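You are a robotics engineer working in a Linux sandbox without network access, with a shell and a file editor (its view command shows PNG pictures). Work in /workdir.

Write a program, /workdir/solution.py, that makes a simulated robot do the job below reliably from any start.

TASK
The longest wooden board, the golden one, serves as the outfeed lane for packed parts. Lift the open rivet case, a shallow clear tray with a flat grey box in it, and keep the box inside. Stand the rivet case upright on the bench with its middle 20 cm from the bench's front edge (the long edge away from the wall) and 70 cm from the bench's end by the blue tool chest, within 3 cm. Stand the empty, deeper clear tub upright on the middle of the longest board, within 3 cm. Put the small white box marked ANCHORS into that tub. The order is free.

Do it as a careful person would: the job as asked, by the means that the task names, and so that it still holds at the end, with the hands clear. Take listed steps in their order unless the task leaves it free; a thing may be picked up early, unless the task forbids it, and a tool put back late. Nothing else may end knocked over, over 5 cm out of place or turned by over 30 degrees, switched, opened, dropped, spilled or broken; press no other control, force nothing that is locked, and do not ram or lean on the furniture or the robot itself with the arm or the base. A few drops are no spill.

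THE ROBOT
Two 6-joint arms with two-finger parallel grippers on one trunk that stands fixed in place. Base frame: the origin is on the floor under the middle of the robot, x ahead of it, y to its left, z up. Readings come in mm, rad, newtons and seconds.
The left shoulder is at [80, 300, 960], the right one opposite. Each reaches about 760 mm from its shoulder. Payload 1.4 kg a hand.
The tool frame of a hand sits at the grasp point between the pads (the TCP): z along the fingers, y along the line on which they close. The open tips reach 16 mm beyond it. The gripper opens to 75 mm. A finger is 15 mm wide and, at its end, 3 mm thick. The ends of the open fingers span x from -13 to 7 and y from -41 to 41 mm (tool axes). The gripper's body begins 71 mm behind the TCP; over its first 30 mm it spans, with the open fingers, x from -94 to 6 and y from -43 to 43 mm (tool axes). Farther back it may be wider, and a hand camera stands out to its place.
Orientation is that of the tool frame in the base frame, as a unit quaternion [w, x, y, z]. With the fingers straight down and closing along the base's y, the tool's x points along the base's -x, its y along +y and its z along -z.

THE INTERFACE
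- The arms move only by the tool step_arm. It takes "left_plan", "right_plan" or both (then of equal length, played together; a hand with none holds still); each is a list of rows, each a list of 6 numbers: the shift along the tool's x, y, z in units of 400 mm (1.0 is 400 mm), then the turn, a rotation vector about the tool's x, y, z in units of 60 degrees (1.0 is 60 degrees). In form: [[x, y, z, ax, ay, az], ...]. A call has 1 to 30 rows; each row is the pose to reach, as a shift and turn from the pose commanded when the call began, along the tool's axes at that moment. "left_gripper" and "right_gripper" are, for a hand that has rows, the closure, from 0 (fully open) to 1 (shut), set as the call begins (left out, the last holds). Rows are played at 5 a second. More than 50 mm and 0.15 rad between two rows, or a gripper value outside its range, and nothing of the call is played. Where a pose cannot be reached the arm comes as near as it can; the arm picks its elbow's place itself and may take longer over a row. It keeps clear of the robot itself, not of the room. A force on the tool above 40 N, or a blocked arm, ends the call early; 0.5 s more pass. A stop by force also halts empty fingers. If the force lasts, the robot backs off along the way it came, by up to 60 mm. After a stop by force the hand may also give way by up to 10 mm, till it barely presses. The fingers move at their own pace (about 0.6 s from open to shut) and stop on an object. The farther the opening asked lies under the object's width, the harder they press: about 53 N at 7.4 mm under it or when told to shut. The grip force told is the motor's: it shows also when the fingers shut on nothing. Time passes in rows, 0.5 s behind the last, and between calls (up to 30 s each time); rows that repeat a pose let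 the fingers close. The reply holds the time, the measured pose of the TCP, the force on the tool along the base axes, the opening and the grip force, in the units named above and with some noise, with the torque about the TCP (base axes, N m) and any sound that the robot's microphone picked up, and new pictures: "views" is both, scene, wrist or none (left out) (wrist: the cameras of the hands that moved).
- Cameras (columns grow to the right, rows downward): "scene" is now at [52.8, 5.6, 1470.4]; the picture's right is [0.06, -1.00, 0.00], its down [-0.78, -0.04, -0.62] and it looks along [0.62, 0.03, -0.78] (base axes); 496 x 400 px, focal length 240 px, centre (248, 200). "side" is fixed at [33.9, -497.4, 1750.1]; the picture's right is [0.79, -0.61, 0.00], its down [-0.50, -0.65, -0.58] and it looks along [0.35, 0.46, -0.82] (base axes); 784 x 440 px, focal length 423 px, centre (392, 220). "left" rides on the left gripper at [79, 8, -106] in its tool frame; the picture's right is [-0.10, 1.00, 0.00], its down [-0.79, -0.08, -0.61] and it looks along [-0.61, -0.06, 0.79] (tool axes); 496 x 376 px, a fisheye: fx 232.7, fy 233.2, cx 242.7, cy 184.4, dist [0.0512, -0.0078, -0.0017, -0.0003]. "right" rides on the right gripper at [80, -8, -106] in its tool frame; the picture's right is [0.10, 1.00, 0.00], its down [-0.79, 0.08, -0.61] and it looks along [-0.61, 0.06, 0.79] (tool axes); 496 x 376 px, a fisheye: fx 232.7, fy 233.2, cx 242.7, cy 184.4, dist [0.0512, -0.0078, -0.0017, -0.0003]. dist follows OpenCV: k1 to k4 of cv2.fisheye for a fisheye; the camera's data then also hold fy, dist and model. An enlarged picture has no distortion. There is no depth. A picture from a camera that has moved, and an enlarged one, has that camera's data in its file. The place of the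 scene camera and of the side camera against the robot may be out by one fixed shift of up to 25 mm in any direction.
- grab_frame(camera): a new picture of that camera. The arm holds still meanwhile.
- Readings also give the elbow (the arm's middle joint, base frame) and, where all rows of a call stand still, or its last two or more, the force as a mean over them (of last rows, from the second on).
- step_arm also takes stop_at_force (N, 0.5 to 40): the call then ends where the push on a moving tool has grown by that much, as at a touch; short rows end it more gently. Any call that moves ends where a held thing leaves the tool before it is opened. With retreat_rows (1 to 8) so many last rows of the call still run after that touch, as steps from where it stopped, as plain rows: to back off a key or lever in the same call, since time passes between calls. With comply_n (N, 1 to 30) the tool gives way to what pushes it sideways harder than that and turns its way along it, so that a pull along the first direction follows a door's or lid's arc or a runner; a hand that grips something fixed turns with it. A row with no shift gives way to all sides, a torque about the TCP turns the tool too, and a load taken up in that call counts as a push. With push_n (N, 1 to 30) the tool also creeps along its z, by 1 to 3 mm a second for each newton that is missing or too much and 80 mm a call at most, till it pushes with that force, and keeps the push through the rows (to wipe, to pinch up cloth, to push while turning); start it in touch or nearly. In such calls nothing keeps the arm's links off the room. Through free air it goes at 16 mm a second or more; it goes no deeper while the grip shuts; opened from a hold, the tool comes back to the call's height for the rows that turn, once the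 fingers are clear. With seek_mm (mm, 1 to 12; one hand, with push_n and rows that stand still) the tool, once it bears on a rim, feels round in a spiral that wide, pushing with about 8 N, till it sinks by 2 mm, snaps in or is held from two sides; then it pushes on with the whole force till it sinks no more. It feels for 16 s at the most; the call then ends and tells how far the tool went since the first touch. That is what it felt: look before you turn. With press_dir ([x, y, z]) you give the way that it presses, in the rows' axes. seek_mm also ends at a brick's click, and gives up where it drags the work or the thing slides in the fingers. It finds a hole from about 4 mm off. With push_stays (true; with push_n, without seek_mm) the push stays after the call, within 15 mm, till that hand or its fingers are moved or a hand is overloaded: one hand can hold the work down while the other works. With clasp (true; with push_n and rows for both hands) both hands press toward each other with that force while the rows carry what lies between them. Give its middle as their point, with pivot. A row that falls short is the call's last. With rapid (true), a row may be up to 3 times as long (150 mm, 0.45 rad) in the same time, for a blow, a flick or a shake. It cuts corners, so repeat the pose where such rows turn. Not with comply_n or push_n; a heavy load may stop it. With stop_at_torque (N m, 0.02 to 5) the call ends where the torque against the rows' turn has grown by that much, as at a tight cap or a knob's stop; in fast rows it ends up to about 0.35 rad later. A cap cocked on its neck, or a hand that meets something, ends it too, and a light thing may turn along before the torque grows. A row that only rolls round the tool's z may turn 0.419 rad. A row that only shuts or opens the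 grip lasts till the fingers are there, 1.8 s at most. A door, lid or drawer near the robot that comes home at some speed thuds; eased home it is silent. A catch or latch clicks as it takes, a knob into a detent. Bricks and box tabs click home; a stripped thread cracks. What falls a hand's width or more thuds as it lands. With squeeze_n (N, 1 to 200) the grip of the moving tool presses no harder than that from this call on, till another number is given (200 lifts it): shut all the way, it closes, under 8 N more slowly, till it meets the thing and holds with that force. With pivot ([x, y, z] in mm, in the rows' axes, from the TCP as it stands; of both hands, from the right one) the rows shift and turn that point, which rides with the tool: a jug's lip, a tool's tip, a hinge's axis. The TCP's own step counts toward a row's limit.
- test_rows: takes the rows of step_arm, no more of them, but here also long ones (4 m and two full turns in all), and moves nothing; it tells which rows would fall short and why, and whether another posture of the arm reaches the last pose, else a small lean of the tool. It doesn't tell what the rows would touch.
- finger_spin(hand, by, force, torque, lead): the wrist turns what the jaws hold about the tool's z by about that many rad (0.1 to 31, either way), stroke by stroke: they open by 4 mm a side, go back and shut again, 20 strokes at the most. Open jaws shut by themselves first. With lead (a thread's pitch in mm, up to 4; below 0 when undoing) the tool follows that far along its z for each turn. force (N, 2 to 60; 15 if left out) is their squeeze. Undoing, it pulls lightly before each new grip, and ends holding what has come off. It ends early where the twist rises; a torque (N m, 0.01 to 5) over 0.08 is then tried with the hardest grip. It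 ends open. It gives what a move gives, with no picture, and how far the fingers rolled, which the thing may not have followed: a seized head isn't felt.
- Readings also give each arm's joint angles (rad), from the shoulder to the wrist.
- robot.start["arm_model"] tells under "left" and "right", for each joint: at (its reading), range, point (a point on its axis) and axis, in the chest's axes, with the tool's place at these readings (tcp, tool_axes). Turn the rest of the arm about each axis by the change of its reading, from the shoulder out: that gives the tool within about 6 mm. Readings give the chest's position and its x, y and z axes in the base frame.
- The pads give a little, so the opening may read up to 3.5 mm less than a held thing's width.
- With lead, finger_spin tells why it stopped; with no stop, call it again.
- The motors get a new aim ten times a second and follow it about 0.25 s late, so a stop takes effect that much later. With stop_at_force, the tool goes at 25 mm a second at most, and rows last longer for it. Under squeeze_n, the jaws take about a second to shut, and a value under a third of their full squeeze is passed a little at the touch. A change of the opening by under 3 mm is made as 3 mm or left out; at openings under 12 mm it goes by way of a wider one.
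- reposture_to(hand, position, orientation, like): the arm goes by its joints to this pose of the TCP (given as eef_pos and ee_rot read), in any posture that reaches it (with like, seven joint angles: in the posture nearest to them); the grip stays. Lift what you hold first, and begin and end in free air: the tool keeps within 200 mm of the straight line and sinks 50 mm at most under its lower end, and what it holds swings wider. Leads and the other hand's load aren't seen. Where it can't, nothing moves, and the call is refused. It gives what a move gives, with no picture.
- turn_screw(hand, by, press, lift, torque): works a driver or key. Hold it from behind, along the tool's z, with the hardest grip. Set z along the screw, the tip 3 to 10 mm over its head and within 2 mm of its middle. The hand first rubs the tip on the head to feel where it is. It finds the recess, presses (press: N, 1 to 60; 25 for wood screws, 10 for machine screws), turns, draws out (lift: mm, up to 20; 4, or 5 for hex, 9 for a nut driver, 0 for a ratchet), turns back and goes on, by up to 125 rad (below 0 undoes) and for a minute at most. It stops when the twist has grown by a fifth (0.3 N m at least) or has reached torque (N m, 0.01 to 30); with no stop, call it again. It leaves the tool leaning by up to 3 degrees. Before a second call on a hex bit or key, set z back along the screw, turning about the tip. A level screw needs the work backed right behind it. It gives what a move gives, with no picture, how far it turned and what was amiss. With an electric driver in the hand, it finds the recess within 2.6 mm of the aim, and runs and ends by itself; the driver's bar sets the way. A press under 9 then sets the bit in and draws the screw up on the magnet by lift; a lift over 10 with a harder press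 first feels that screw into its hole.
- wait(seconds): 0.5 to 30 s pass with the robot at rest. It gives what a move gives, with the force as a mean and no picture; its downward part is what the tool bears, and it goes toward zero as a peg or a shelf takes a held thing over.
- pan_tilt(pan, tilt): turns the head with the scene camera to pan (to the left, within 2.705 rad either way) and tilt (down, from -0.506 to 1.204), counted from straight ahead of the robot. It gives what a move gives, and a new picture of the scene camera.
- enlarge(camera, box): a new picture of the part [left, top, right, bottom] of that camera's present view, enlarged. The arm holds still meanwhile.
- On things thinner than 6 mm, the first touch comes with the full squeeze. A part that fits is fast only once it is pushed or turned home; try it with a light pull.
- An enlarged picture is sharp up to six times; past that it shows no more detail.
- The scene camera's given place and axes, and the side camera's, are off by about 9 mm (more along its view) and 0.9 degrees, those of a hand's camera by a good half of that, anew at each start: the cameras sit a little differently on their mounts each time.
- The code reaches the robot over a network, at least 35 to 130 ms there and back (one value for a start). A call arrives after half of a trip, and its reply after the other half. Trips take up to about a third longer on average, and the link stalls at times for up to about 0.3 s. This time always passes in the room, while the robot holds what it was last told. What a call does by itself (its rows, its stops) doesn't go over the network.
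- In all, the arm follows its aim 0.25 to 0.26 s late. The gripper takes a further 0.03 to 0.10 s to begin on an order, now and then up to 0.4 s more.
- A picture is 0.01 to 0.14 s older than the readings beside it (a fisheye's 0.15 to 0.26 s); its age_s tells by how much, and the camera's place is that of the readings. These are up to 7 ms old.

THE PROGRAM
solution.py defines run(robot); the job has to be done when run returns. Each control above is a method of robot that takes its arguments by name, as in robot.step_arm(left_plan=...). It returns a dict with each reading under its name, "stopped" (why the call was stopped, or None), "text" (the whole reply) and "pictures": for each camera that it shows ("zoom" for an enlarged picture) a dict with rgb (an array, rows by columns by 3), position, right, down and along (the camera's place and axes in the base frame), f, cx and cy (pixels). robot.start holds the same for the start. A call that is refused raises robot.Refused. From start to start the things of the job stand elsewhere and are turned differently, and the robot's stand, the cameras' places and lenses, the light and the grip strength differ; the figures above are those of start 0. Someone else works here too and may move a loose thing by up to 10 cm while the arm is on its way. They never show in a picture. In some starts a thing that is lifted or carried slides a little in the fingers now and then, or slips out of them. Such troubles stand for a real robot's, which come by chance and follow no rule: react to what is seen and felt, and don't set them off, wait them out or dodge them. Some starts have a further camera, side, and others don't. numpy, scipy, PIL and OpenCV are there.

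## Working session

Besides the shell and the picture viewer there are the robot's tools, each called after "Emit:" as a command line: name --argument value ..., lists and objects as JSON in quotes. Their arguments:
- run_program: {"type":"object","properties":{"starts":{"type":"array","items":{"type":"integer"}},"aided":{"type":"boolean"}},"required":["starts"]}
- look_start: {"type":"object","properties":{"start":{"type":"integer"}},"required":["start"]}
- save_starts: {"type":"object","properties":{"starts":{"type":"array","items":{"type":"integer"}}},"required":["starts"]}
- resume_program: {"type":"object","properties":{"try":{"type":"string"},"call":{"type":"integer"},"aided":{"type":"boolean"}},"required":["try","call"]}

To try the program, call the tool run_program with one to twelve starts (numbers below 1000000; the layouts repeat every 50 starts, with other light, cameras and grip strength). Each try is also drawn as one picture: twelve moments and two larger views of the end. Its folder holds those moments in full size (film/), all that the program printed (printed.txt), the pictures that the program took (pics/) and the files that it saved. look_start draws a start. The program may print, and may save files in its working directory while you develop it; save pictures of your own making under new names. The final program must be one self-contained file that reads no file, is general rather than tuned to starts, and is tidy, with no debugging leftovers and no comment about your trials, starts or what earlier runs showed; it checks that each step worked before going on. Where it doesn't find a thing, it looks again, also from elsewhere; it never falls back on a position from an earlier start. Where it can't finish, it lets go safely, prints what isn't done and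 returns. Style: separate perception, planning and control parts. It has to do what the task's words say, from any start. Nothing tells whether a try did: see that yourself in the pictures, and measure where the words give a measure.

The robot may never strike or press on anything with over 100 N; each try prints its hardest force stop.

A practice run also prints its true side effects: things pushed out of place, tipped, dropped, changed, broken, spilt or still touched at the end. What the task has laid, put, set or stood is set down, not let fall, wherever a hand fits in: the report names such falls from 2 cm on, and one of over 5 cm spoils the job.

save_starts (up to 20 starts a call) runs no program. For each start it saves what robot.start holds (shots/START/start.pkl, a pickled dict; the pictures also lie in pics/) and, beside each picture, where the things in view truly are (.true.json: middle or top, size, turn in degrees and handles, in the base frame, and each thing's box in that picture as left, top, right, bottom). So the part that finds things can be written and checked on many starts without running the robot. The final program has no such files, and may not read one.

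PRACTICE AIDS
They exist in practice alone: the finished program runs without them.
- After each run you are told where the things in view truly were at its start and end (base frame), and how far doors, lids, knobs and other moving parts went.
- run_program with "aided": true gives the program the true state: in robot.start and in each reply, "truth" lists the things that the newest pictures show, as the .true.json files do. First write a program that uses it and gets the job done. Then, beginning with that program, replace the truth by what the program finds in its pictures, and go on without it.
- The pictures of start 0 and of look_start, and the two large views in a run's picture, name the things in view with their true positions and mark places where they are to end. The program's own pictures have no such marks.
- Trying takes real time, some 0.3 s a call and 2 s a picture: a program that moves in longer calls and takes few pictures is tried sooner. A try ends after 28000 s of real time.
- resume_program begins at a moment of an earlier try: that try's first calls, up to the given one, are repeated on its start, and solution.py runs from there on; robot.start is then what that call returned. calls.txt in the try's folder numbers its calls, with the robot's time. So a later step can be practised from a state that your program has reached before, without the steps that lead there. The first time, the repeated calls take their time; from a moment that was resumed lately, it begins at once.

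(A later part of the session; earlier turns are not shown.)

```bash
cd /workdir && cat src/a_head.py src/b_view.py src/c_fit.py src/c_gbench.py
```

```text
"""Moves the rivet case to its spot on the bench, stands the tub on the golden board, and puts the anchors into it.

Perception fits the outlines of the board and the things to pictures, and places each hand camera by the bench's grain.
Planning picks an arm, a grasp and a low, clear path, by way of a free place where one move will not do.
Control makes one move at a time while it watches the things and the load, and then surveys the bench anew.
"""
import itertools
from contextlib import suppress
from dataclasses import dataclass, replace
from functools import cached_property

import cv2
import numpy as np
from scipy.ndimage import map_coordinates
from scipy.optimize import least_squares
from scipy.spatial.transform import Rotation

# ============================================================================
# Geometry (mm, rad; poses are 4 x 4 matrices)
# ============================================================================


def turn(vector):
    return cv2.Rodrigues(np.asarray(vector, float))[0]


def turn_vector(matrix):
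    return Rotation.from_matrix(matrix[:3, :3]).as_rotvec()


def make_pose(rotation=None, position=(0, 0, 0)):
    pose = np.eye(4)
    if rotation is not None:
        pose[:3, :3] = rotation
    pose[:3, 3] = position
    return pose


def flat_pose(x, y, z, yaw):
    return make_pose(turn([0, 0, yaw]), (x, y, z))


def inverse(pose):
    return make_pose(pose[:3, :3].T, -pose[:3, :3].T @ pose[:3, 3])


def apply(pose, points):
    return np.asarray(points, float) @ pose[:3, :3].T + pose[:3, 3]


def shifted(pose, shift):
    return make_pose(pose[:3, :3], pose[:3, 3] + shift)


def raised(poses, height):
    return make_pose(None, (0, 0, height)) @ np.asarray(poses)


def nudged(pose, step):
    """The pose shifted by step[:3] and turned about its own origin by step[3:]."""
    return make_pose(turn(step[3:]) @ pose[:3, :3], pose[:3, 3] + step[:3])


def difference(target, pose):
    """The step that nudges pose onto target."""
    return np.r_[target[:3, 3] - pose[:3, 3], turn_vector(target[:3, :3] @ pose[:3, :3].T)]


def straight(start, end, step, turn_step=0.07):
    """Poses from start (left out) to end."""
    change = difference(end, start)
    count = max(1, int(np.ceil(norm(change[:3]) / step)), int(np.ceil(norm(change[3:]) / turn_step)))
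    return [nudged(start, change * (k + 1) / count) for k in range(count)]


def yaw_of(pose):
    return np.arctan2(pose[1, 0], pose[0, 0])


def norm(vector):
    return float(np.linalg.norm(vector))


def lattice(low, high, spacing):
    """Points that fill a box."""
    return np.array(list(itertools.product(*(np.linspace(a, b, int(np.ceil((b - a) / spacing)) + 1)
                                             for a, b in zip(low, high)))))


@dataclass(frozen=True)
class Shape:
    """An upright prism; its frame sits in the middle of its foot, x along its length."""
    name: str
    length: float
    width: float
    height: float
    radius: float = 0.0
    wall: float = 0.0

    @property
    def half(self):
        return np.array([self.length, self.width]) / 2

    def outline(self):
        half = self.half - self.radius
        arc = np.linspace(0, np.pi / 2, 3) if self.radius else [0.0]
        return np.array([half * sign + self.radius * np.array([np.cos(k * np.pi / 2 + a), np.sin(k * np.pi / 2 + a)])
                         for k, sign in enumerate([(1, 1), (-1, 1), (-1, -1), (1, -1)]) for a in arc])

    def vertices(self):
        return np.array([[x, y, z] for z in (0, self.height) for x, y in self.outline()])


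def skin_points(shape):
    points = lattice((*-shape.half, 0), (*shape.half, shape.height), 14)
    return points[(points[:, 2] == 0) | np.any(np.abs(points[:, :2]) == shape.half, 1)]


@dataclass(eq=False)
class Thing:
    shape: Shape
    pose: np.ndarray

    @property
    def vertices(self):
        return apply(self.pose, self.shape.vertices())

    @property
    def top(self):
        return np.split(self.vertices, 2)[1]

    @property
    def middle(self):
        return apply(self.pose, [0, 0, self.shape.height / 2])

    @property
    def leans(self):
        return self.pose[2, 2] < 0.998

    def spans(self, points, margin=0.0):
        """Whether the points lie over the footprint."""
        return np.all(np.abs(apply(inverse(self.pose), points)[..., :2]) < self.shape.half + margin, -1)

    def overlaps(self, other):
        """Whether the middle of one lies over the other."""
        return bool(self.spans(other.middle) or other.spans(self.middle))

    def holds(self, other):
        """Whether the other lies on this one's floor."""
        lowest = apply(inverse(self.pose), other.vertices)[:, 2].min()
        return bool(self.spans(other.middle) and lowest < self.shape.wall + 6)


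BOARD = Shape("board", 300, 140, 18)
CASE = Shape("rivet case", 130, 70, 25, 4, 4)
RIVETS = Shape("box of rivets", 106, 46, 16)
TUB = Shape("tub", 90, 80, 52, 4, 4)
BOX = Shape("box of anchors", 66, 56, 40)
BOX_ON_A_SIDE = (Shape(BOX.name, 66, 40, 56), Shape(BOX.name, 56, 40, 66))
CASE_FROM_FRONT, CASE_FROM_END = 200.0, 700.0
ROUGH_BENCH_HEIGHT = 920.0
WITHIN_REACH = (250, -650), (1000, 650)

FINGER_TIP = np.array([6.0, 1.65, 15.5])
FINGER_SECTIONS = ((16, -9, 2.5), (-14, -32, 6.5), (-35, -48, 15), (-71, -94, 30))
FULL_OPENING = 75.0


def finger_corners(opening):
    """Corners of the cross-sections of both fingers in the tool frame: finger, section, corner, axis."""
    return np.array([[[[x, side * (opening / 2 + y), z] for x in (back, 7) for y in (0, thick)]
                      for z, back, thick in FINGER_SECTIONS] for side in (1, -1)], float)


# ============================================================================
# Perception
# ============================================================================


@dataclass
class View:
    """A pinhole picture and the pose of its camera (x right, y down, z along)."""
    rgb: np.ndarray
    pose: np.ndarray
    f: float
    centre: np.ndarray
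    valid: np.ndarray

    @staticmethod
    def of(picture):
        axes = np.array([picture["right"], picture["down"], picture["along"]], float).T
        rgb = np.ascontiguousarray(picture["rgb"])
        return View(rgb, make_pose(Rotation.from_matrix(axes).as_matrix(), picture["position"]), picture["f"],
                    np.array([picture["cx"], picture["cy"]]) - 0.5, np.ones(rgb.shape[:2], np.uint8))

    @property
    def size(self):
        return self.rgb.shape[1::-1]

    @property
    def lens(self):
        return np.array([[self.f, 0, self.centre[0]], [0, self.f, self.centre[1]], [0, 0, 1]])

    def project(self, points):
        local = apply(inverse(self.pose), points)
        return local[..., :2] / np.maximum(local[..., 2:], 1.0) * self.f + self.centre

    def rays(self, pixels):
        flat = (np.asarray(pixels, float) - self.centre) / self.f
        return np.concatenate([flat, np.ones_like(flat[..., :1])], -1) @ self.pose[:3, :3].T

    def on_plane(self, pixels, z):
        rays = self.rays(pixels)
        return self.pose[:3, 3] + rays * (z - self.pose[2, 3]) / np.minimum(rays[..., 2:], -1e-3)

    def ground(self, z):
        """Where every pixel's ray meets a level plane."""
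        return self.on_plane(np.dstack(np.meshgrid(*map(np.arange, self.size))), z)


def sample(image, pixels):
    """A one-channel image at any array of pixels; 0 outside it."""
    return map_coordinates(image, np.moveaxis(pixels[..., ::-1], -1, 0), order=1)


def blur(image, sigma):
    return cv2.GaussianBlur(image, (0, 0), sigma)


def cover(view, points, grow=0):
    """The pixels inside the convex hull of the points, grown or shrunk by some pixels."""
    mask = np.zeros(view.valid.shape, np.uint8)
    local = apply(inverse(view.pose), np.reshape(points, (-1, 3)))
    ahead, behind = local[local[:, 2] > 5], local[local[:, 2] <= 5]
    if len(ahead):
        cuts = [a + (b - a) * (a[2] - 5) / (a[2] - b[2]) for a in ahead for b in behind]
        pixels = view.project(apply(view.pose, np.vstack([ahead, *cuts])))
        cv2.fillConvexPoly(mask, cv2.convexHull(np.rint(pixels * 4).astype(np.int32)), 1, shift=2)
    if grow:
        disc = cv2.getStructuringElement(cv2.MORPH_ELLIPSE, (2 * abs(grow) + 1,) * 2)
        mask = cv2.dilate(mask, disc) if grow > 0 else cv2.erode(mask, disc)
    return mask > 0


def stitch(tiles):
    """One view from enlarged pictures that share their camera's place."""
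    f = float(np.median([tile.f for tile in tiles]))
    whole = replace(tiles[0], f=f, centre=np.zeros(2))
    corners = np.vstack([whole.project(tile.pose[:3, 3] + 500 * tile.rays([(0, 0), tile.size])) for tile in tiles])
    whole.centre = -np.floor(corners.min(0))
    width, height = np.ceil(corners.max(0) + whole.centre).astype(int)
    total, weight = np.zeros((height, width, 3), np.float32), np.zeros((height, width), np.float32)
    for tile in tiles:
        warp = whole.lens @ whole.pose[:3, :3].T @ tile.pose[:3, :3] @ np.linalg.inv(tile.lens)
        inner = cv2.distanceTransform(np.pad(tile.valid[1:-1, 1:-1], 1), cv2.DIST_L2, 3)
        share = cv2.warpPerspective(inner ** 2, warp, (width, height))
        total += share[..., None] * cv2.warpPerspective(tile.rgb, warp, (width, height), flags=cv2.INTER_CUBIC,
                                                        borderMode=cv2.BORDER_REPLICATE)
        weight += share
    whole.rgb = (total / np.maximum(weight, 1e-6)[..., None] + 0.5).astype(np.uint8)
    whole.valid = (weight > 0.5).astype(np.uint8)
    return whole


@dataclass
class Tones:
    """Colour ratios that hardly change with shade: wood is low in blue, white and clear things are not."""
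    blue: np.ndarray
    green: np.ndarray
    light: np.ndarray

    @staticmethod
    def of(view, sigma=0.8):
        log = np.log(blur(view.rgb.astype(np.float32), sigma) + 6)
        return Tones(log[..., 2] - log[..., 1], log[..., 1] - log[..., 0], log[..., 1])


def silhouette(view, shape, pose, spacing):
    """Points on the shape's outline as the view sees it (in the shape's frame), and their outward normals."""
    vertices = shape.vertices()
    pixels = view.project(apply(pose, vertices))
    hull = cv2.convexHull(pixels.astype(np.float32), clockwise=False, returnPoints=False).ravel()
    points, normals = [np.zeros((0, 3))], [np.zeros((0, 2))]
    for i, j in zip(hull, np.roll(hull, -1)):
        along = pixels[j] - pixels[i]
        count = min(int(norm(along) / spacing), 80)
        if count and norm(vertices[j] - vertices[i]) > 2 * shape.radius:
            share = (np.arange(count)[:, None] + 1.0) / (count + 1)
            points.append(vertices[i] + share * (vertices[j] - vertices[i]))
            normals.append(np.tile([along[1], -along[0]], (count, 1)) / norm(along))
    return np.vstack(points), np.vstack(normals)


def cross_sections(image, pixels, normals, offsets, smear=(-1.5, 0.0, 1.5)):
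    """The image along each normal, averaged a little sideways."""
    tangents = normals[:, ::-1] * [1, -1]
    return np.mean([sample(image, (pixels + side * tangents)[:, None] + offsets[:, None] * normals[:, None])
                    for side in smear], 0)


def find_steps(field, valid, pixels, normals, reach, least):
    """How far out along each normal the field drops, and whether it does so clearly."""
    offsets = np.arange(-reach - 3, reach + 3.01, 0.5)
    profile = cross_sections(field, pixels, normals, offsets)
    seen = cross_sections(valid.astype(np.float32), pixels, normals, offsets) > 0.99
    drop = profile[:, :-8] + profile[:, 2:-6] - profile[:, 6:-2] - profile[:, 8:]
    drop = np.where(seen[:, :-8] & seen[:, 8:], drop / 2, 0)
    middle = offsets[4:-4]
    rank = drop * (1 - 0.4 * (middle / reach) ** 2)
    best = np.clip(rank[:, 2:-2].argmax(1) + 2, 2, len(middle) - 3)
    rows = np.arange(len(pixels))
    left, peak, right = drop[rows, best - 2], drop[rows, best], drop[rows, best + 2]
    fine = np.clip(0.5 * (left - right) / np.minimum(left - 2 * peak + right, -1e-6), -1, 1)
    return middle[best] + fine, peak > least, seen[:, len(offsets) // 2 - 5:len(offsets) // 2 + 6].all(1)


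@dataclass
class Fit:
    pose: np.ndarray
    support: float
    seen: float


ON_PLANE = np.array([30, 30, 0, 0, 0, 0.5])


def fit_outline(view, field, shape, pose, freedom, reaches=(10, 6, 3, 3), least=0.3, bloom=1.3):
    """Moves a shape till its outline lies on the field's edges.

    freedom is the doubt in each of the pose's six axes, bloom how far (pixels) all edges may show off their place."""
    free = np.flatnonzero(freedom)
    basis = np.eye(6)[free] * np.asarray(freedom, float)[free, None]
    origin, amounts = pose, np.zeros(len(free) + 1)
    support = share_seen = 0.0
    for reach in reaches:
        points, normals = silhouette(view, shape, pose, 4)
        if len(points) < 12:
            return Fit(pose, 0.0, 0.0)
        pixels = view.project(apply(pose, points))
        offsets, clear, seen = find_steps(field, view.valid, pixels, normals, reach, least)
        clear &= seen
        if clear.sum() < 10:
            return Fit(pose, 0.0, float(seen.mean()))
        edges = (pixels + offsets[:, None] * normals)[clear]

        def misses(values):
            moved = view.project(apply(nudged(origin, values[1:] @ basis), points[clear]))
            return np.r_[((moved - edges) * normals[clear]).sum(1) + bloom * np.tanh(values[0]), values]

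        result = least_squares(misses, amounts, loss="cauchy", f_scale=max(0.6, reach / 5), max_nfev=12)
        amounts, pose = result.x, nudged(origin, result.x[1:] @ basis)
        support = (np.abs(result.fun[:len(edges)]) < 1.5).sum() / max(seen.sum(), len(edges))
        share_seen = seen.mean()
    return Fit(pose, float(support), float(share_seen))


class Chart:
    """A view redrawn on a frame's xy plane: columns run along x, rows along y."""

    def __init__(self, view, frame, low, high, scale):
        xs, ys = np.meshgrid(np.arange(low[0], high[0], scale), np.arange(low[1], high[1], scale))
        self.points = apply(frame, np.dstack([xs, ys, np.zeros_like(xs)]))
        self.pixels = view.project(self.points).astype(np.float32)
        self.valid = self.draw(view.valid.astype(np.float32)) > 0.99

    def draw(self, image):
        return cv2.remap(image, self.pixels, None, cv2.INTER_LINEAR, borderMode=cv2.BORDER_CONSTANT)


def fit_board(view, pose, freedom, reaches=(16, 10, 5, 3, 3)):
    return fit_outline(view, -Tones.of(view).blue, BOARD, pose, freedom, reaches, 0.07, 0)


def spot_board(view, rough_z):
    """The pose of the long golden board, its height included, from its colour and size."""
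    tones, cell, eye = Tones.of(view), 5, view.pose[:3, 3]
    chart = Chart(view, flat_pose(0, 0, rough_z + BOARD.height / 2, 0), *WITHIN_REACH, cell)
    blue, green = chart.draw(tones.blue), chart.draw(tones.green)
    wood = chart.valid & (blue < -0.12) & (green < -0.05)
    if wood.sum() < 2000:
        return None
    golden = np.clip((np.median(blue[wood]) - blue - 0.04) / 0.1, 0, 1) * (green > np.median(green[wood]) - 0.06)
    golden = (golden * chart.valid).astype(np.float32)

    def match(scale, yaw):
        kernel = np.zeros((2, 91, 91), np.uint8)
        for layer, rim in zip(kernel, (0, 40)):
            size = (np.array([BOARD.length, BOARD.width]) * scale + rim) / cell
            cv2.fillConvexPoly(layer, np.rint(cv2.boxPoints(((45, 45), size, np.degrees(yaw)))).astype(np.int32), 1)
        inside, ring = kernel[0].astype(np.float32), (kernel[1] - kernel[0]).astype(np.float32)
        score = cv2.filter2D(golden, -1, inside / inside.sum() - ring / ring.sum(), borderType=cv2.BORDER_CONSTANT)
        _, value, _, (column, row) = cv2.minMaxLoc(score)
        return value, flat_pose(*(eye + (chart.points[row, column] - eye) / scale - [0, 0, BOARD.height / 2]), yaw)

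    fits = []
    for scale in (0.9, 0.95, 1.0, 1.05, 1.1):
        value, pose = max((match(scale, yaw) for yaw in np.radians(np.arange(0, 180, 6))), key=lambda found: found[0])
        fit = fit_board(view, pose, [60, 60, 60, 0, 0, 0.3], (10, 6, 4, 3, 3))
        TRACE('spot', scale, value, fit.support, fit.pose[2, 3])
        if value > 0.3 and fit.support > 0.45 and abs(fit.pose[2, 3] - rough_z) < 75:
            fits.append(fit)
    return max(fits, key=lambda fit: fit.support).pose if fits else None


def level_on_board(view, board):
    """The correction that makes the head camera see the board lie level, and the board's pose after it."""
    fit = fit_board(view, board, [60, 60, 60, 0.06, 0.06, 0.3])
    lean = np.cross(fit.pose[:3, 2], [0, 0, 1])
    eye = view.pose[:3, 3]
    correction = make_pose(turn(lean), eye - turn(lean) @ eye)
    board = correction @ fit.pose
    return correction, replace(fit, pose=flat_pose(*board[:3, 3], yaw_of(board)))


def refind_board(overview, view, z):
    """The board's fit in a sharp view, from where the overview shows it on a bench of known height."""
    spotted = spot_board(overview, z)
    if spotted is None:
        return Fit(np.eye(4), 0.0, 0.0)
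    middle = overview.on_plane(overview.project(spotted[:3, 3]), z)
    return fit_board(view, flat_pose(*middle, yaw_of(spotted)), ON_PLANE)


def first_drop(chart, image, slopes, half, least):
    """Going along a chart's x: the first line across which it drops, as a point on it and its slope, or None."""
    rows, columns = image.shape
    valid = cv2.erode(chart.valid.astype(np.uint8), np.ones((9, 9), np.uint8)).astype(np.float32)
    kernel = np.r_[np.ones(half), 0, -np.ones(half)] / half
    drops = []
    for slope in slopes:
        shear = np.array([[1, slope, -slope * (rows - 1) / 2], [0, 1, 0]])
        seen, values = (cv2.warpAffine(layer, shear, (columns, rows), flags=cv2.INTER_LINEAR | cv2.WARP_INVERSE_MAP)
                        for layer in (valid, image))
        profile = np.ma.median(np.ma.array(values, mask=seen < 0.99), 0).filled(0)
        drops.append(np.nan_to_num(np.correlate(np.where(seen.mean(0) > 0.3, profile, np.nan), kernel, "valid")))
    drops = np.array(drops)
    if drops.max() < least:
        return None
    first = int(np.argmax(drops.max(0) >= least))
    near = drops[:, first:first + 2 * half]
    index, column = np.unravel_index(near.argmax(), near.shape)
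    return chart.points[rows // 2, first + column + half], slopes[index]


def find_front_edge(view, board):
    """A frame on the bench's front edge (x toward the wall): there the speckled top gives way to a smooth face."""
    chart = Chart(view, flat_pose(*board[:3, 3], np.pi), (BOARD.width / 2, -450), (450, 300), 1.0)
    light = chart.draw(Tones.of(view, 0.5).light)
    grain = np.abs(cv2.GaussianBlur(light, (0, 0), 0.7, sigmaY=1) - cv2.GaussianBlur(light, (0, 0), 0.7, sigmaY=3))
    line = first_drop(chart, np.log(cv2.blur(grain, (1, 15)) + 1e-3), np.radians(np.arange(-6, 6.1, 0.25)), 8, 0.55)
    return line and flat_pose(*line[0], -np.arctan(line[1]))


def find_bench_end(view, front):
    """The point where the front edge meets the end by the blue tool chest, and the way along the edge to it."""
    tones = Tones.of(view, 0.5)
    count, _, stats, middles = cv2.connectedComponentsWithStats((blur(tones.blue, 4) > 0.15).astype(np.uint8))
    if count < 2 or stats[1:, cv2.CC_STAT_AREA].max() < 1200:
        return None
    side = np.sign(view.rays(middles[1 + stats[1:, cv2.CC_STAT_AREA].argmax()]) @ front[:3, 1])
    chart = Chart(view, front @ flat_pose(180, 0, 0, side * np.pi / 2), (200, -150), (1600, 150), 2.0)
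    warmth = chart.draw(view.rgb[..., 0].astype(np.float32) - view.rgb[..., 2])
    usual = np.maximum(cv2.dilate(blur(warmth, 3), np.ones((1, 41), np.uint8)), 10)
    line = first_drop(chart, warmth / usual, [0.0], 6, 0.35)
    return line and (apply(front, apply(inverse(front), line[0]) * [0, 1, 0]), side * front[:3, 1])


@dataclass
class Bench:
    """The bench top and the golden board on it.

    front: a frame on the front edge, x toward the wall; corner: its end by the chest; outward: the way there."""
    front: np.ndarray
    corner: np.ndarray
    outward: np.ndarray
    board: Thing

    @property
    def z(self):
        return self.front[2, 3]

    def depth(self, points):
        """How far behind the front edge the points lie."""
        return apply(inverse(self.front), points)[..., 0]

    def spot(self, from_front, from_end):
        return self.corner + from_front * self.front[:3, 0] - from_end * self.outward

    @property
    def strip(self):
        """The depth of the working strip, which ends behind the board."""
        return self.depth(self.board.vertices).max() + 10

    def level(self, points):
        """The height of the wood under the points."""
        return self.z + BOARD.height * self.board.spans(points)
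```

```bash
cd /workdir && cat src/d_locate.py src/d_things.py src/e_fingers.py
```

```text
@dataclass
class Backdrop:
    """What a view shows of the wood.

    strip: the pixels that look onto the working strip; benchlike: those of the bench's colour; bare: of these,
    the ones clear of all known things;
    grey: from 0 on bare bench or board to 1 where a white, grey or clear thing stands before them."""
    tones: Tones
    strip: np.ndarray
    benchlike: np.ndarray
    bare: np.ndarray
    grey: np.ndarray

    @cached_property
    def whiteness(self):
        """The brightness (log) in blue, with print smoothed over."""
        return cv2.morphologyEx(self.tones.light + self.tones.blue, cv2.MORPH_CLOSE, np.ones((7, 7), np.uint8))

    @staticmethod
    def of(view, bench, things):
        tones, points = Tones.of(view, 0.7), view.ground(bench.z)
        depth, seen = bench.depth(points), view.valid > 0
        near = np.linalg.norm(points - bench.board.pose[:3, 3], axis=-1) < 800
        board = cover(view, bench.board.vertices, -1)
        strip = seen & (board | (near & (depth > -8) & (depth < bench.strip)))
        free = seen & near & (depth > 4)
        for thing in [bench.board, *things]:
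            free &= ~cover(view, thing.vertices, 3)
        wooden = free & strip & (tones.blue < -0.1)
        blue, green = -0.32, -0.26
        if wooden.sum() > 300:
            blue, green = np.median(tones.blue[wooden]), np.median(tones.green[wooden])
        benchlike = (np.abs(blur(tones.blue, 1.5) - blue) < 0.08) & (np.abs(blur(tones.green, 1.5) - green) < 0.1)
        golden = tones.blue[board & seen & (tones.blue < blue - 0.08)]
        wood = np.where(board, np.percentile(golden, 65) if len(golden) > 200 else blue - 0.18, blue).astype(np.float32)
        grey = np.clip((tones.blue - blur(wood, 0.7)) / (0.04 + 0.2 * np.abs(wood)), 0, 1)
        return Backdrop(tones, strip, benchlike, benchlike & free, grey)


class SpeckleMap:
    """The grain of the bare bench top, by which a hand camera tells where it truly is."""
    SCALE = 0.8
    HALF = 16

    def __init__(self, z, low, high):
        self.z, self.low, self.high = z, np.asarray(low, float), np.asarray(high, float)
        self.grain = self.known = None

    def charted(self, view, backdrop):
        """The fine grain in a view, with the shade taken out."""
        chart = Chart(view, flat_pose(0, 0, self.z, 0), self.low, self.high, self.SCALE)
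        bare = chart.draw(backdrop.bare.astype(np.float32)) > 0.9
        mask = cv2.erode(bare.astype(np.uint8), np.ones((5, 5), np.uint8))
        light, weight = chart.draw(backdrop.tones.light), mask.astype(np.float32)
        fine, broad = (blur(light * weight, sigma) / np.maximum(blur(weight, sigma), 1e-3) for sigma in (0.9, 5.0))
        return chart, (fine - broad) * weight, mask > 0

    def add(self, view, backdrop):
        _, grain, mask = self.charted(view, backdrop)
        if self.grain is not None:
            grain, mask = np.where(self.known, self.grain, grain), self.known | mask
        self.grain, self.known = grain, mask

    def share_known(self, points):
        """For each row of points, how many lie on bench that was seen bare."""
        return sample(self.known.astype(np.float32), (points[..., :2] - self.low) / self.SCALE).mean(-1)

    def matches(self, view, backdrop, reach):
        """Pixels of the view and the bench points that look like them."""
        chart, grain, mask = self.charted(view, backdrop)
        half, reach = self.HALF, int(reach / self.SCALE)
        size = (2 * half + 1,) * 2
        filled = cv2.boxFilter((mask & self.known).astype(np.float32), -1, size, borderType=cv2.BORDER_CONSTANT)
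        distance = np.linalg.norm(chart.points[::half, ::half] - view.pose[:3, 3], axis=-1)
        coarseness = distance ** 2 / (view.f * max(view.pose[2, 3] - self.z, 1))
        rows, columns = np.nonzero((filled[::half, ::half] > 0.7) & (coarseness < 5))
        order = np.argsort(coarseness[rows, columns])[:480]
        order = order[::max(1, len(order) // (80 if reach > 20 else 240))]
        padded = np.pad(self.grain, reach + half)
        pixels, points = [], []
        for row, column in zip(rows[order] * half, columns[order] * half):
            patch = grain[max(row - half, 0):row + half + 1, max(column - half, 0):column + half + 1]
            if patch.shape != size:
                continue
            window = padded[row:row + 2 * (reach + half) + 1, column:column + 2 * (reach + half) + 1]
            energy = np.abs(cv2.matchTemplate(window ** 2, np.ones_like(patch), cv2.TM_CCORR))
            score = cv2.matchTemplate(window, patch, cv2.TM_CCORR) / (np.sqrt(energy + 0.05) * norm(patch) + 1e-9)
            _, best, _, (u, v) = cv2.minMaxLoc(score)
            if best < 0.35 or min(u, v) == 0 or max(u, v) == 2 * reach:
                continue
            fine = [0.5 * (a - b) / min(a - 2 * best + b, -1e-6)
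                    for a, b in (score[v, [u - 1, u + 1]], score[[v - 1, v + 1], u])]
            pixels.append(chart.pixels[row, column])
            points.append(chart.points[row, column] + np.r_[(np.array([u, v]) + fine - reach) * self.SCALE, 0])
        return np.reshape(pixels, (-1, 2)).astype(float), np.reshape(points, (-1, 3))

    def resect(self, view, pixels, points, slack, doubt):
        """The camera pose that most matches agree with, and how many do."""
        if len(pixels) < 10:
            return view.pose, 0
        flat = view.on_plane(pixels, self.z)[:, :2]
        _, agree = cv2.findHomography(flat, points[:, :2], cv2.RANSAC, slack, maxIters=5000, confidence=0.999)
        if agree is None or agree.sum() < 8:
            return view.pose, 0
        agree = agree.ravel() > 0

        def misses(values):
            moved = replace(view, pose=nudged(view.pose, values * doubt))
            return np.r_[(moved.project(points[agree]) - pixels[agree]).ravel(), values]

        result = least_squares(misses, np.zeros(6), loss="soft_l1", f_scale=0.7)
        close = np.hypot(*result.fun[:-6].reshape(-1, 2).T) < 2 * slack
        return nudged(view.pose, result.x * doubt), int(close.sum())

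    def locate(self, view, backdrop, likely_near):
        """The true pose of a camera that is thought to be at view.pose, or None."""
        for reach, lift in [(20, 0)] * likely_near + [(45, 0), (45, -12), (45, 12), (45, -24), (45, 24)]:
            doubt = reach * np.array([0.3, 0.3, 0.3, 0.0015, 0.0015, 0.0015])
            trial = replace(view, pose=shifted(view.pose, [0, 0, lift]))
            for span, slack in ((reach, 2.0), (7, 1.2), (3, 0.8)):
                pose, count = self.resect(trial, *self.matches(trial, backdrop, span), slack, doubt)
                trial = replace(trial, pose=pose)
                if count < 8:
                    break
            TRACE('locate', lift, count)
            if count >= 20:
                return trial.pose
        return None


def search_outline(view, field, shape, spots, count=3):
    """The few poses, standing on these spots, at which the field is highest inside the outline and lowest outside."""
    spots = spots[sample(field, view.project(spots + [0, 0, shape.height / 2])) > 0.5]
    if len(spots) == 0:
        return []
    sides = [(axis, sign) for axis in (0, 1) for sign in (1, -1)]
    yaws = np.radians(np.arange(0, 180, 7.5))
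    scores = np.zeros((len(yaws), len(spots)))
    for row, (axis, sign) in itertools.product(range(len(yaws)), sides):
        axes = turn([0, 0, yaws[row]]).T
        normal, along = sign * axes[axis], axes[1 - axis]
        middles = spots + normal * shape.half[axis]
        middles[:, 2] += shape.height * ((view.pose[:3, 3] - middles) @ normal < 0)
        edge = middles[:, None] + np.linspace(-0.85, 0.85, 6)[:, None] * along * shape.half[1 - axis]
        inner, outer = (sample(field, view.project(edge + gap * normal)) for gap in (-5, 5))
        scores[row] += (inner - outer).mean(1) / 4
    poses = []
    for _ in range(count):
        row, column = np.unravel_index(scores.argmax(), scores.shape)
        if scores[row, column] > 0.3:
            poses.append(flat_pose(*spots[column], yaws[row]))
        turned = np.abs(np.sin(yaws - yaws[row])) > 0.35
        scores *= turned[:, None] | (np.linalg.norm(spots - spots[column], axis=1) > 15)
    return poses


def clear_of(view, backdrop, things):
    """The view, cut down to the working strip less these things."""
    valid = backdrop.strip.copy()
    for thing in things:
        valid &= ~cover(view, thing.vertices, 2)
    return replace(view, valid=valid.astype(np.uint8))


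def fit_leaning(view, field, shape, upright, axes):
    """The best fit, near an upright pose, of a shape that leans with its lowest corner on that pose's level."""
    def refined(pose, reaches):
        fit = fit_outline(view, field, shape, pose, [30, 30, 0, 0.2, 0.2, 0.5], reaches)
        ray = fit.pose[:3, 3] - view.pose[:3, 3]
        rise = upright[2, 3] - Thing(shape, fit.pose).vertices[:, 2].min()
        return replace(fit, pose=shifted(fit.pose, ray * rise / ray[2]))

    middle = make_pose(None, (0, 0, shape.height / 2))
    yaws = (0, np.pi / 2) if shape.length < 1.3 * shape.width else (0,)
    fits = [Fit(nudged(upright @ middle @ flat_pose(0, 0, 0, yaw), np.r_[0, 0, 0, lean * axis]) @ inverse(middle), 0, 0)
            for yaw in yaws for axis in axes for lean in (0.28, -0.28)]
    for reaches, kept in (((16, 10), 4), ((8, 5), 2), ((3, 3), 1)):
        fits = sorted((refined(fit.pose, reaches) for fit in fits), key=lambda fit: -fit.support)[:kept]
    return fits[0]


def glow(view, backdrop, points):
    """How much brighter than the bench the patch round these points is; a white box stands out by 0.35 or more."""
    patch = cover(view, points) & (view.valid > 0)
    around = cover(view, points, 90) & backdrop.bare
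    if not (patch.any() and around.any()):
        return 0.0
    return np.percentile(backdrop.whiteness[patch], 65) - np.median(backdrop.whiteness[around])


def has_left(view, backdrop, thing):
    """Whether what should be under the thing shows in its place."""
    inside = cover(view, thing.vertices, -2) & backdrop.strip
    under = blur(backdrop.grey, 1.0) < 0.3
    if thing.shape is BOARD:
        under = cv2.morphologyEx(backdrop.benchlike.astype(np.uint8), cv2.MORPH_OPEN, np.ones((7, 7), np.uint8))
    if inside.sum() > 150 and under[inside].mean() > 0.05: TRACE('left?', thing.shape.name, under[inside].mean())
    return inside.sum() > 150 and under[inside].mean() > 0.15


def find_content(view, backdrop, holder, shape):
    """The opaque box that stands in a clear holder, or None."""
    top = holder.pose @ flat_pose(0, 0, holder.shape.wall + shape.height, 0)
    lid = replace(shape, height=0.1)
    middle = apply(top, lid.vertices() * 0.6)
    patch = cover(view, middle) & backdrop.strip
    if not (patch.any() and backdrop.bare.any()):
        return None
    greyness = np.median(backdrop.tones.blue[patch]) - np.median(backdrop.tones.blue[backdrop.bare])
    TRACE('content', shape.name, greyness, glow(view, backdrop, middle))
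    is_there = glow(view, backdrop, middle) > 0.2 if shape is BOX else greyness > 0.22
    if not is_there:
        return None
    fits = [fit_outline(view, backdrop.whiteness, lid, top @ flat_pose(0, 0, 0, yaw), [5, 5, 0, 0, 0, 0.15], least=0.08)
            for yaw in ((0, np.pi / 2) if shape.length < holder.shape.width else (0,))]
    best = max(fits, key=lambda fit: fit.support)
    TRACE('lid', best.support, difference(best.pose, top))
    return Thing(shape, (best.pose if best.support > 0.4 else top) @ flat_pose(0, 0, -shape.height, 0))


def find_on_rim(view, backdrop, tub):
    """The white box, if it lies on the tub's rim."""
    region = cover(view, tub.vertices) & backdrop.strip
    if not region.any():
        return None
    white = np.clip((backdrop.whiteness - np.percentile(backdrop.whiteness[region], 90) + 0.4) / 0.25, 0, 1)
    spots = apply(tub.pose, lattice((*-TUB.half, TUB.height), (*TUB.half, TUB.height), 4))
    fits = [fit_outline(view, backdrop.whiteness, BOX, pose, ON_PLANE, (8, 4, 2, 2), 0.2, 0.3)
            for pose in search_outline(view, blur(white, 1.5), BOX, spots)]
    for fit in sorted(fits, key=lambda fit: -fit.support):
        box = Thing(BOX, fit.pose)
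        TRACE('rim', fit.support, tub.spans(box.middle, 2))
        if fit.support > 0.52 and fit.seen > 0.8 and tub.spans(box.middle, 2) and glow(view, backdrop, box.top) > 0.2:
            return box
    return None


class Finder:
    """Finds the case, the tub and the two boxes in a view: first those that stand clear, then the rest."""

    def __init__(self, view, bench, known):
        self.view, self.bench, self.things = view, bench, dict(known)
        self.backdrop = Backdrop.of(view, bench, known.values())
        self.spots = Chart(view, bench.front, (8, -900), (bench.strip + 90, 900), 4).points.reshape(-1, 3)
        self.spots[:, 2] = bench.level(self.spots)

    def guess(self, *shapes):
        return [Thing(shape, pose) for shape in shapes if shape.name not in self.things
                for pose in search_outline(self.view, blur(self.backdrop.grey, 1.5), shape, self.spots)]

    def is_new(self, thing):
        return thing.shape.name not in self.things and not any(thing.overlaps(other) for other in self.things.values())

    def upright_fit(self, view, guess):
        fit = fit_outline(view, self.backdrop.grey, guess.shape, guess.pose, ON_PLANE)
        over_board = self.bench.board.spans(apply(fit.pose, skin_points(guess.shape)), -4).any()
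        return replace(fit, support=fit.support - 0.25 * (over_board and guess.pose[2, 3] < self.bench.z + 1))

    def any_fit(self, view, guess):
        leaning = fit_leaning(view, self.backdrop.grey, guess.shape, guess.pose, self.bench.board.pose[:3, :2].T)
        return max(self.upright_fit(view, guess), replace(leaning, support=leaning.support - 0.15),
                   key=lambda fit: fit.support)

    def accept(self, guesses, fitter, least):
        view = clear_of(self.view, self.backdrop, self.things.values()) if self.things else self.view
        fits = [(fitter(view, guess), guess.shape) for guess in guesses if self.is_new(guess)]
        for fit, shape in sorted(fits, key=lambda entry: -entry[0].support):
            thing = Thing(shape, fit.pose)
            if fit.support > least and fit.seen > 0.4 and self.is_new(thing):
                TRACE('thing', shape.name, shape.height, fit.support, glow(self.view, self.backdrop, thing.top), np.degrees(np.arccos(min(fit.pose[2, 2], 1))))
                if glow(self.view, self.backdrop, thing.top) > (0.28 if shape.name == BOX.name else -0.4):
                    self.things[shape.name] = thing

    def look_at(self, holder, shape, find, *details):
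        if holder.name in self.things and shape.name not in self.things:
            thing = find(self.view, self.backdrop, self.things[holder.name], *details)
            self.things.update({shape.name: thing} if thing else {})

    def find_all(self):
        """The things by name: the known ones, and the others as far as the view shows them."""
        holders, boxes = self.guess(CASE, TUB), self.guess(BOX, *BOX_ON_A_SIDE)
        self.accept(holders + boxes, self.upright_fit, 0.8)
        self.accept(holders, self.any_fit, 0.55)
        self.look_at(TUB, BOX, find_on_rim)
        self.accept(boxes, self.any_fit, 0.55)
        self.look_at(TUB, BOX, find_content, BOX)
        self.look_at(CASE, RIVETS, find_content, RIVETS)
        self.accept(self.guess(RIVETS), self.any_fit, 0.55)
        return self.things


def find_in_hand(view, backdrop, thing, others, down):
    """The pose of a held thing by its outline; it may have slid down between the fingers."""
    view = clear_of(view, backdrop, others)
    fits = [fit_outline(view, backdrop.grey, thing.shape, shifted(thing.pose, slide * down),
                        [4, 2, 4, 0.01, 0.06, 0.01], (16, 10, 5, 3, 3)) for slide in (0, 8, 16)]
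    TRACE('outline', *[np.array([fit.support, fit.seen]) for fit in fits])
    best = max(fits, key=lambda fit: fit.support + 0.1 * (fit is fits[0]))
    return best.pose if best.support > 0.5 else None


def follow_print(first, view, thing):
    """The pose of a held box, from how far the print on its near face has moved since the first view."""
    eye = apply(inverse(thing.pose), first.pose[:3, 3])[:2] / thing.shape.half
    axis = int(np.argmax(np.abs(eye)))
    normal = np.eye(3)[axis] * np.sign(eye[axis])
    face = thing.pose @ make_pose(np.array([np.cross([0, 0, 1], normal), [0, 0, 1], normal]).T,
                                  normal * thing.shape.half[axis] + [0, 0, thing.shape.height / 2])
    half, cell = np.array([thing.shape.half[1 - axis], thing.shape.height / 2]) - 3, 0.5
    before, after = (np.clip(Tones.of(each).light - Tones.of(each, 4).light, -0.15, 0.15) for each in (first, view))
    label = Chart(first, face, -half, half, cell).draw(before)
    spare = np.array([3, 26])

    def match(pitch, depth):
        frame = face @ make_pose(turn([pitch, 0, 0]), (0, 0, depth))
        window = Chart(view, frame, -half - spare, half + spare, cell).draw(after)
        _, score, _, corner = cv2.minMaxLoc(cv2.matchTemplate(window, label, cv2.TM_CCOEFF_NORMED))
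        return score, pitch, depth, frame @ make_pose(None, (*(np.array(corner) * cell - spare), 0))

    def best_match(pitches, depths):
        return max(itertools.starmap(match, itertools.product(pitches, depths)), key=lambda found: found[0])

    _, lean, reach, _ = best_match(np.arange(-0.3, 0.31, 0.1), np.arange(-18, 19, 3))
    likeness, _, _, moved = best_match(lean + np.arange(-0.06, 0.061, 0.02), reach + np.arange(-2, 2.1, 0.5))
    TRACE('print', likeness, lean, reach)
    return moved @ inverse(face) @ thing.pose if likeness > 0.6 else None


def finger_apex(light, near, span):
    """The pixel at the point of a dark finger that rises into the window round near."""
    left, top = np.maximum(np.rint(near - span).astype(int), 0)
    window = light[top:top + 2 * span, left:left + 2 * span]
    low, high = np.percentile(window, [4, 60])
    if high < 1.5 * low:
        return None
    count, labels, stats, _ = cv2.connectedComponentsWithStats((window < (low + high) / 2).astype(np.uint8))
    if count < 2:
        return None
    finger = labels == 1 + stats[1:, cv2.CC_STAT_AREA].argmax()
    widths = finger.sum(1)
    first = int(np.argmax(widths >= 4))
    if first < 2 or first + 30 >= len(widths) or not (8 < widths[first + 8] < 32 and 20 < widths[first + 30] < 60):
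        return None
    return np.array([left + np.nonzero(finger[first:first + 6])[1].mean(), top + first])


def camera_mount(view, opening):
    """Where the camera truly sits in the tool frame, from a view (posed in that frame) of the open fingertips."""
    along = view.pose[:3, 2] * [1, 0, 1] / norm(view.pose[[0, 2], 2])
    axes = np.array([[0, 1, 0], np.cross(along, [0, 1, 0]), along]).T
    square = View(None, make_pose(axes, view.pose[:3, 3]), 1000.0, np.array([500.0, 300.0]), None)
    warp = square.lens @ axes.T @ view.pose[:3, :3] @ np.linalg.inv(view.lens)
    light = cv2.warpPerspective(blur(view.rgb[..., 0].astype(np.float32), 0.7), warp, (1000, 500),
                                flags=cv2.INTER_CUBIC, borderMode=cv2.BORDER_REPLICATE)
    tips = np.array([(FINGER_TIP + [0, opening / 2, 0]) * [1, side, 1] for side in (1, -1)])
    found = [finger_apex(light, near + [0, 15], 115) for near in square.project(tips)]
    if found[0] is None or found[1] is None:
        return None
    doubt = np.array([4, 4, 4, 0.007, 0.007, 0.007])

    def misses(values):
        moved = replace(square, pose=nudged(square.pose, values * doubt))
        return np.r_[(moved.project(tips) - found).ravel(), values]

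    result = least_squares(misses, np.zeros(6))
    return nudged(view.pose, result.x * doubt) if result.cost < 15 else None


def without_hand(view, opening):
    """A view, posed in the tool frame, with the gripper masked out."""
    body = list(itertools.product((-94, 8), (-70, 70), (-71, -90)))
    hidden = cover(view, body, 4)
    for finger in finger_corners(opening):
        for k in range(len(finger) - 1):
            hidden |= cover(view, finger[k:k + 2], 4)
    return replace(view, valid=view.valid * ~hidden)
```

```bash
cd /workdir && cat src/m_control.py; cat exp/e_chart.py exp/rec.py
```

```text
# ============================================================================
# Control
# ============================================================================


class Trouble(Exception):
    """A step did not go as planned; the job goes on from a fresh look at the bench."""


class Head:
    """The head camera, with the error of its mount taken out once that is known."""
    TILT = 0.85

    def __init__(self, robot):
        self.robot, self.mount, self.frame = robot, np.eye(4), None

    def view_of(self, picture):
        view = View.of(picture)
        return replace(view, pose=view.pose @ self.mount)

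    def look(self, pan):
        self.frame = View.of(self.robot.pan_tilt(pan=pan, tilt=self.TILT)["pictures"]["scene"])
        return replace(self.frame, pose=self.frame.pose @ self.mount)

    def correct(self, correction):
        pose = self.frame.pose @ self.mount
        self.mount = self.mount @ inverse(pose) @ correction @ pose

    def scan(self, outline, f):
        """A stitched view, of focal length f, of the convex patch round these points."""
        patch = cv2.convexHull(self.frame.project(outline).astype(np.float32))
        size = np.array(self.frame.size, float)
        low, high = np.clip(patch[:, 0].min(0), 0, size), np.clip(patch[:, 0].max(0), 0, size)
        tile = np.rint(size * self.frame.f / f)
        counts = np.maximum(np.ceil((high - low - 3) / (tile - 3)), 1).astype(int)
        starts = [np.linspace(a, b - span, n) if n > 1 else [(a + b - span) / 2]
                  for a, b, span, n in zip(low, high, tile, counts)]
        tiles = []
        for corner in itertools.product(*starts):
            corner = np.rint(np.clip(corner, 0, size - tile))
            square = (corner + tile * [[0, 0], [1, 0], [1, 1], [0, 1]]).astype(np.float32)
            if cv2.intersectConvexConvex(patch, square)[0] > 0.03 * min(tile.prod(), cv2.contourArea(patch)):
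                box = [int(v) for v in (*corner, *(corner + tile))]
                tiles.append(self.view_of(self.robot.enlarge(camera="scene", box=box)["pictures"]["zoom"]))
        return stitch(tiles)

    def overview(self, pan):
        """All the bench within reach; in enlarged pictures, since the plain one may be overexposed there."""
        self.look(pan)
        return self.scan([[x, y, ROUGH_BENCH_HEIGHT] for x, y in itertools.product(*zip(*WITHIN_REACH))], 420)


class Arm:
    """Moves one hand in the bench's frame, making up for joint friction and for what its readings are off by.

    The hand truly is at stand @ forward(readings + zero) @ offset; all three are learnt from sightings."""
    SLACK = np.radians([0.23, 0.6, 0.46, 0.3, 0.29, 0.32])
    SHOULDER_LIFT = np.array([0, -0.22, 0, 0, 0, 0])
    DOUBT = np.r_[20, 20, 20, np.radians([0.3, 0.3, 0.3, 1, 0.5, 0.6, 2, 1.5, 2])]
    SCATTER = np.r_[1, 1, 1, np.radians([0.25] * 3)]
    LEANS = np.linspace(-0.2, 0.2, 81)

    def __init__(self, robot, side):
        self.robot, self.side = robot, side
        self.kinematics = Kinematics(robot.start, side)
        self.reply = robot.start
        self.command = self.measured
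        self.sag = np.zeros(6)
        self.stand, self.zero, self.offset = np.eye(4), np.zeros(6), np.eye(4)
        self.sightings, self.mount = [], None

    @property
    def measured(self):
        w, x, y, z = self.reply[self.side + "_ee_rot"]
        return make_pose(Rotation.from_quat([x, y, z, w]).as_matrix(), self.reply[self.side + "_eef_pos"])

    @property
    def modelled(self):
        return self.stand @ self.kinematics.forward(self.angles + self.zero)

    @property
    def pose(self):
        return self.modelled @ self.offset

    @property
    def opening(self):
        return self.reply[self.side + "_grip_width"]

    @property
    def squeezes(self):
        """Whether the fingers press on something between them."""
        return self.opening > 0.6 and self.reply[self.side + "_grasp_force"] > 10

    @property
    def angles(self):
        return self.kinematics.solve([self.measured])[0][0]

    def solve(self, poses):
        return self.kinematics.solve(inverse(self.stand) @ np.asarray(poses) @ inverse(self.offset), self.zero)

    def anchor(self, true_pose):
        offset = inverse(self.modelled) @ true_pose
        self.offset = make_pose(turn(turn_vector(offset)), offset[:3, 3])

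    def learn(self, true_pose):
        """Takes in where the hand truly is now."""
        self.sightings = self.sightings[-24:] + [(self.angles, true_pose)]
        pivot = make_pose(None, true_pose[:3, 3])

        def unpack(values):
            return nudged(pivot, (values * self.DOUBT)[:6]) @ inverse(pivot), (values * self.DOUBT)[6:]

        def misses(values):
            stand, zero = unpack(values)
            errors = [difference(pose, stand @ self.kinematics.forward(angles + zero))
                      for angles, pose in self.sightings]
            return np.r_[values, (errors / self.SCATTER).ravel()]

        self.stand, self.zero = unpack(least_squares(misses, np.zeros(12), max_nfev=4).x)
        self.anchor(true_pose)

    def picture(self, box):
        """An enlarged picture of the hand camera, posed in the tool frame."""
        view = View.of(self.robot.enlarge(camera=self.side, box=box)["pictures"]["zoom"])
        return replace(view, pose=inverse(self.measured) @ view.pose if self.mount is None else self.mount)

    def play(self, commands, **options):
        """Sends commanded poses as rows."""
        rows = []
        for before, command in zip([self.command] + commands, commands):
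            rows += straight(before, command, 45, 0.14)
        for first in range(0, len(rows), 30):
            part = rows[first:first + 30]
            steps = [inverse(self.command) @ command for command in part]
            plan = [[*(step[:3, 3] / 400).tolist(), *(turn_vector(step) / np.radians(60)).tolist()] for step in steps]
            try:
                self.reply = self.robot.step_arm(**{self.side + "_plan": plan}, **options)
            except self.robot.Refused as refusal:
                raise Trouble(f"the {self.side} arm refused a move: {refusal}") from None
            self.command = part[-1]
            if self.reply["stopped"] or "out of reach" in self.reply["text"]:
                self.command = self.measured
                raise Trouble((self.reply["stopped"] or f"out of the {self.side} arm's reach").split(";")[0])

    def follow(self, path, free=True, **options):
        """Plays joint positions, each joint led by its slack; after a free move the sag is estimated anew."""
        now = self.angles
        senses, commands = np.zeros(6), []
        for k, angles in enumerate(path):
            ahead = path[min(k + 3, len(path) - 1)] - (path[k - 1] if k else now)
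            senses = np.where(np.abs(ahead) > np.radians(0.05), np.sign(ahead), senses)
            commands.append(self.kinematics.forward(angles + self.sag + senses * self.SLACK))
        self.play(commands + commands[-1:] * 2, **options)
        if free:
            self.sag += 0.25 * np.clip(path[-1] - self.angles, -2 * self.SLACK, 2 * self.SLACK)

    def angles_for(self, pose):
        """Joint readings for a pose; where that is just out of reach, the hand leans as little as it takes."""
        angles, room = self.solve(pose @ [make_pose(turn([0, lean, 0])) for lean in self.LEANS])
        best = np.argmin(np.abs(self.LEANS) + 4 * np.maximum(-room, 0) + (room < -0.03))
        if room[best] < -0.03:
            raise Trouble(f"the {self.side} arm cannot reach along its way")
        if abs(self.LEANS[best]) > 0.005: TRACE('leaned', self.LEANS[best])
        return angles[best]

    def glide(self, *targets, step=12, free=True):
        """Goes straight from target to target, by this many mm a row."""
        legs = zip((self.pose, *targets), targets)
        self.follow([self.angles_for(pose) for start, end in legs for pose in straight(start, end, step)], free)

    def miss(self, target):
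        """How far the hand is from a target: along the fingers' heading, across them, and above it."""
        across, error = target[:3, 1], self.pose[:3, 3] - target[:3, 3]
        return np.array([error @ np.cross(across, [0, 0, 1]), error @ across, error[2]])

    def settle(self, target, within):
        for _ in range(8):
            if np.all(np.abs(self.miss(target)) <= within):
                break
            self.glide(target, step=4)

    def lower(self, target):
        """Goes down gently, the last of the way in small steps; tells how far above the target the hand has stopped."""
        for aim in (3, 0, -2):
            self.glide(raised(target, aim), step=5, free=False)
            if not 2.5 < self.miss(target)[2] < 12:
                break
        TRACE('lower', aim, self.miss(target))
        return self.miss(target)[2]

    def lift(self, height):
        target = raised(self.pose, height)
        self.glide(target, step=6)
        self.settle(target, (8, 8, 5))

    def swing(self, *stops, **options):
        """Goes by the joints from stop to stop."""
        path = []
        for start, end in zip((self.angles, *stops), stops):
            count = int(np.ceil(np.abs(end - start).max() / 0.06)) + 1
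            shares = (1 - np.cos(np.pi * np.arange(1, count + 1) / count)) / 2
            path += [start + share * (end - start) for share in shares]
        self.follow(path, **options)

    def closure(self, opening):
        return {self.side + "_gripper": float(np.clip(1 - opening / FULL_OPENING, 0, 1))}

    def grip(self, opening):
        self.play([self.command] * 5, **self.closure(opening))

    def come_to(self, target, opening):
        """From the side, and last from above."""
        angles = self.solve([target])[0][0]
        self.swing(angles + self.SHOULDER_LIFT, angles, **self.closure(opening))

    def stow(self, *by_way_of):
        """Out to the side, where the head camera has the bench in full view."""
        sign = 1 if self.side == "left" else -1
        spot = self.kinematics.base * [1, 1, 0] + [100, sign * 250, ROUGH_BENCH_HEIGHT + 160]
        self.swing(*by_way_of, self.kinematics.solve([hand_pose(spot, sign * 1.2, 0.44)])[0][0])

    def withdraw(self):
        """Up and away; higher up, if something stops the arm."""
        try:
            self.stow(self.angles + self.SHOULDER_LIFT)
        except Trouble:
            self.stow(self.angles + 1.5 * self.SHOULDER_LIFT)

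    def rise(self):
        """From the starting pose to above the bench's level, leaning the hand as far as that takes."""
        for tilt in (0.3, 0.45, 0.6):
            target = hand_pose([*self.pose[:2, 3] - [20, 0], ROUGH_BENCH_HEIGHT + 140], 0, tilt)
            if self.solve(straight(self.pose, target, 20))[1].min() > 0:
                break
        self.glide(target, step=25)

def _only(self):
    self.prepare()
    TRACE('>>> prepared',len(self.things),len(self.planner.arms))
    if len(self.things)<4 or len(self.planner.arms)<2: _print('INCOMPLETE')
Job.run=_only
Job.left_to_do=lambda self:[]


import pickle as _pickle, traceback as _tb
class _Rec:
    def __init__(s, robot):
        s._r=robot; s.start=robot.start; s.Refused=robot.Refused; s.log=[('start',{},robot.start)]
    def __getattr__(s, name):
        f=getattr(s._r,name)
        def call(**kw):
            r=f(**kw); s.log.append((name,kw,r)); return r
        return call
_LINES=[]
def NOTE(tag, **kw): REC.log.append(('note:'+tag,kw,{}))
def TRACE(*a):
    _LINES.append('%4d   '%sum(not e[0].startswith('note') for e in REC.log[1:])+' '.join(str(np.round(x,2) if isinstance(x,(float,np.floating,np.ndarray)) else x) for x in a))
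def SAY(m):
    h=m.thing.pose@m.grasp.local
    TRACE('>>> %s %s t%.0f w%.0f c%.1f %s'%(m.thing.shape.name[:3],m.arm.side[0],np.degrees(np.arccos(-h[2,2])),m.grasp.width,m.cost,np.round(m.goal[:2,3]).tolist()))
    NOTE('move',name=m.thing.shape.name,side=m.arm.side,pose=m.thing.pose,local=m.grasp.local,goal=m.goal,path=m.path)
_print=print
def print(*a):
    TRACE('>>>',*a)
    if not str(a[0]).startswith('While'): _print(*a)
_run=run
def run(robot):
    global REC
    np.set_printoptions(suppress=True,linewidth=200)
    REC=_Rec(robot)
    try: _run(REC)
    except Exception:
        print(_tb.format_exc()[-900:])
    finally:
        _pickle.dump(REC.log,open('log.pkl','wb'));open('trace.txt','w').write('\n'.join(_LINES)+'\n')
```

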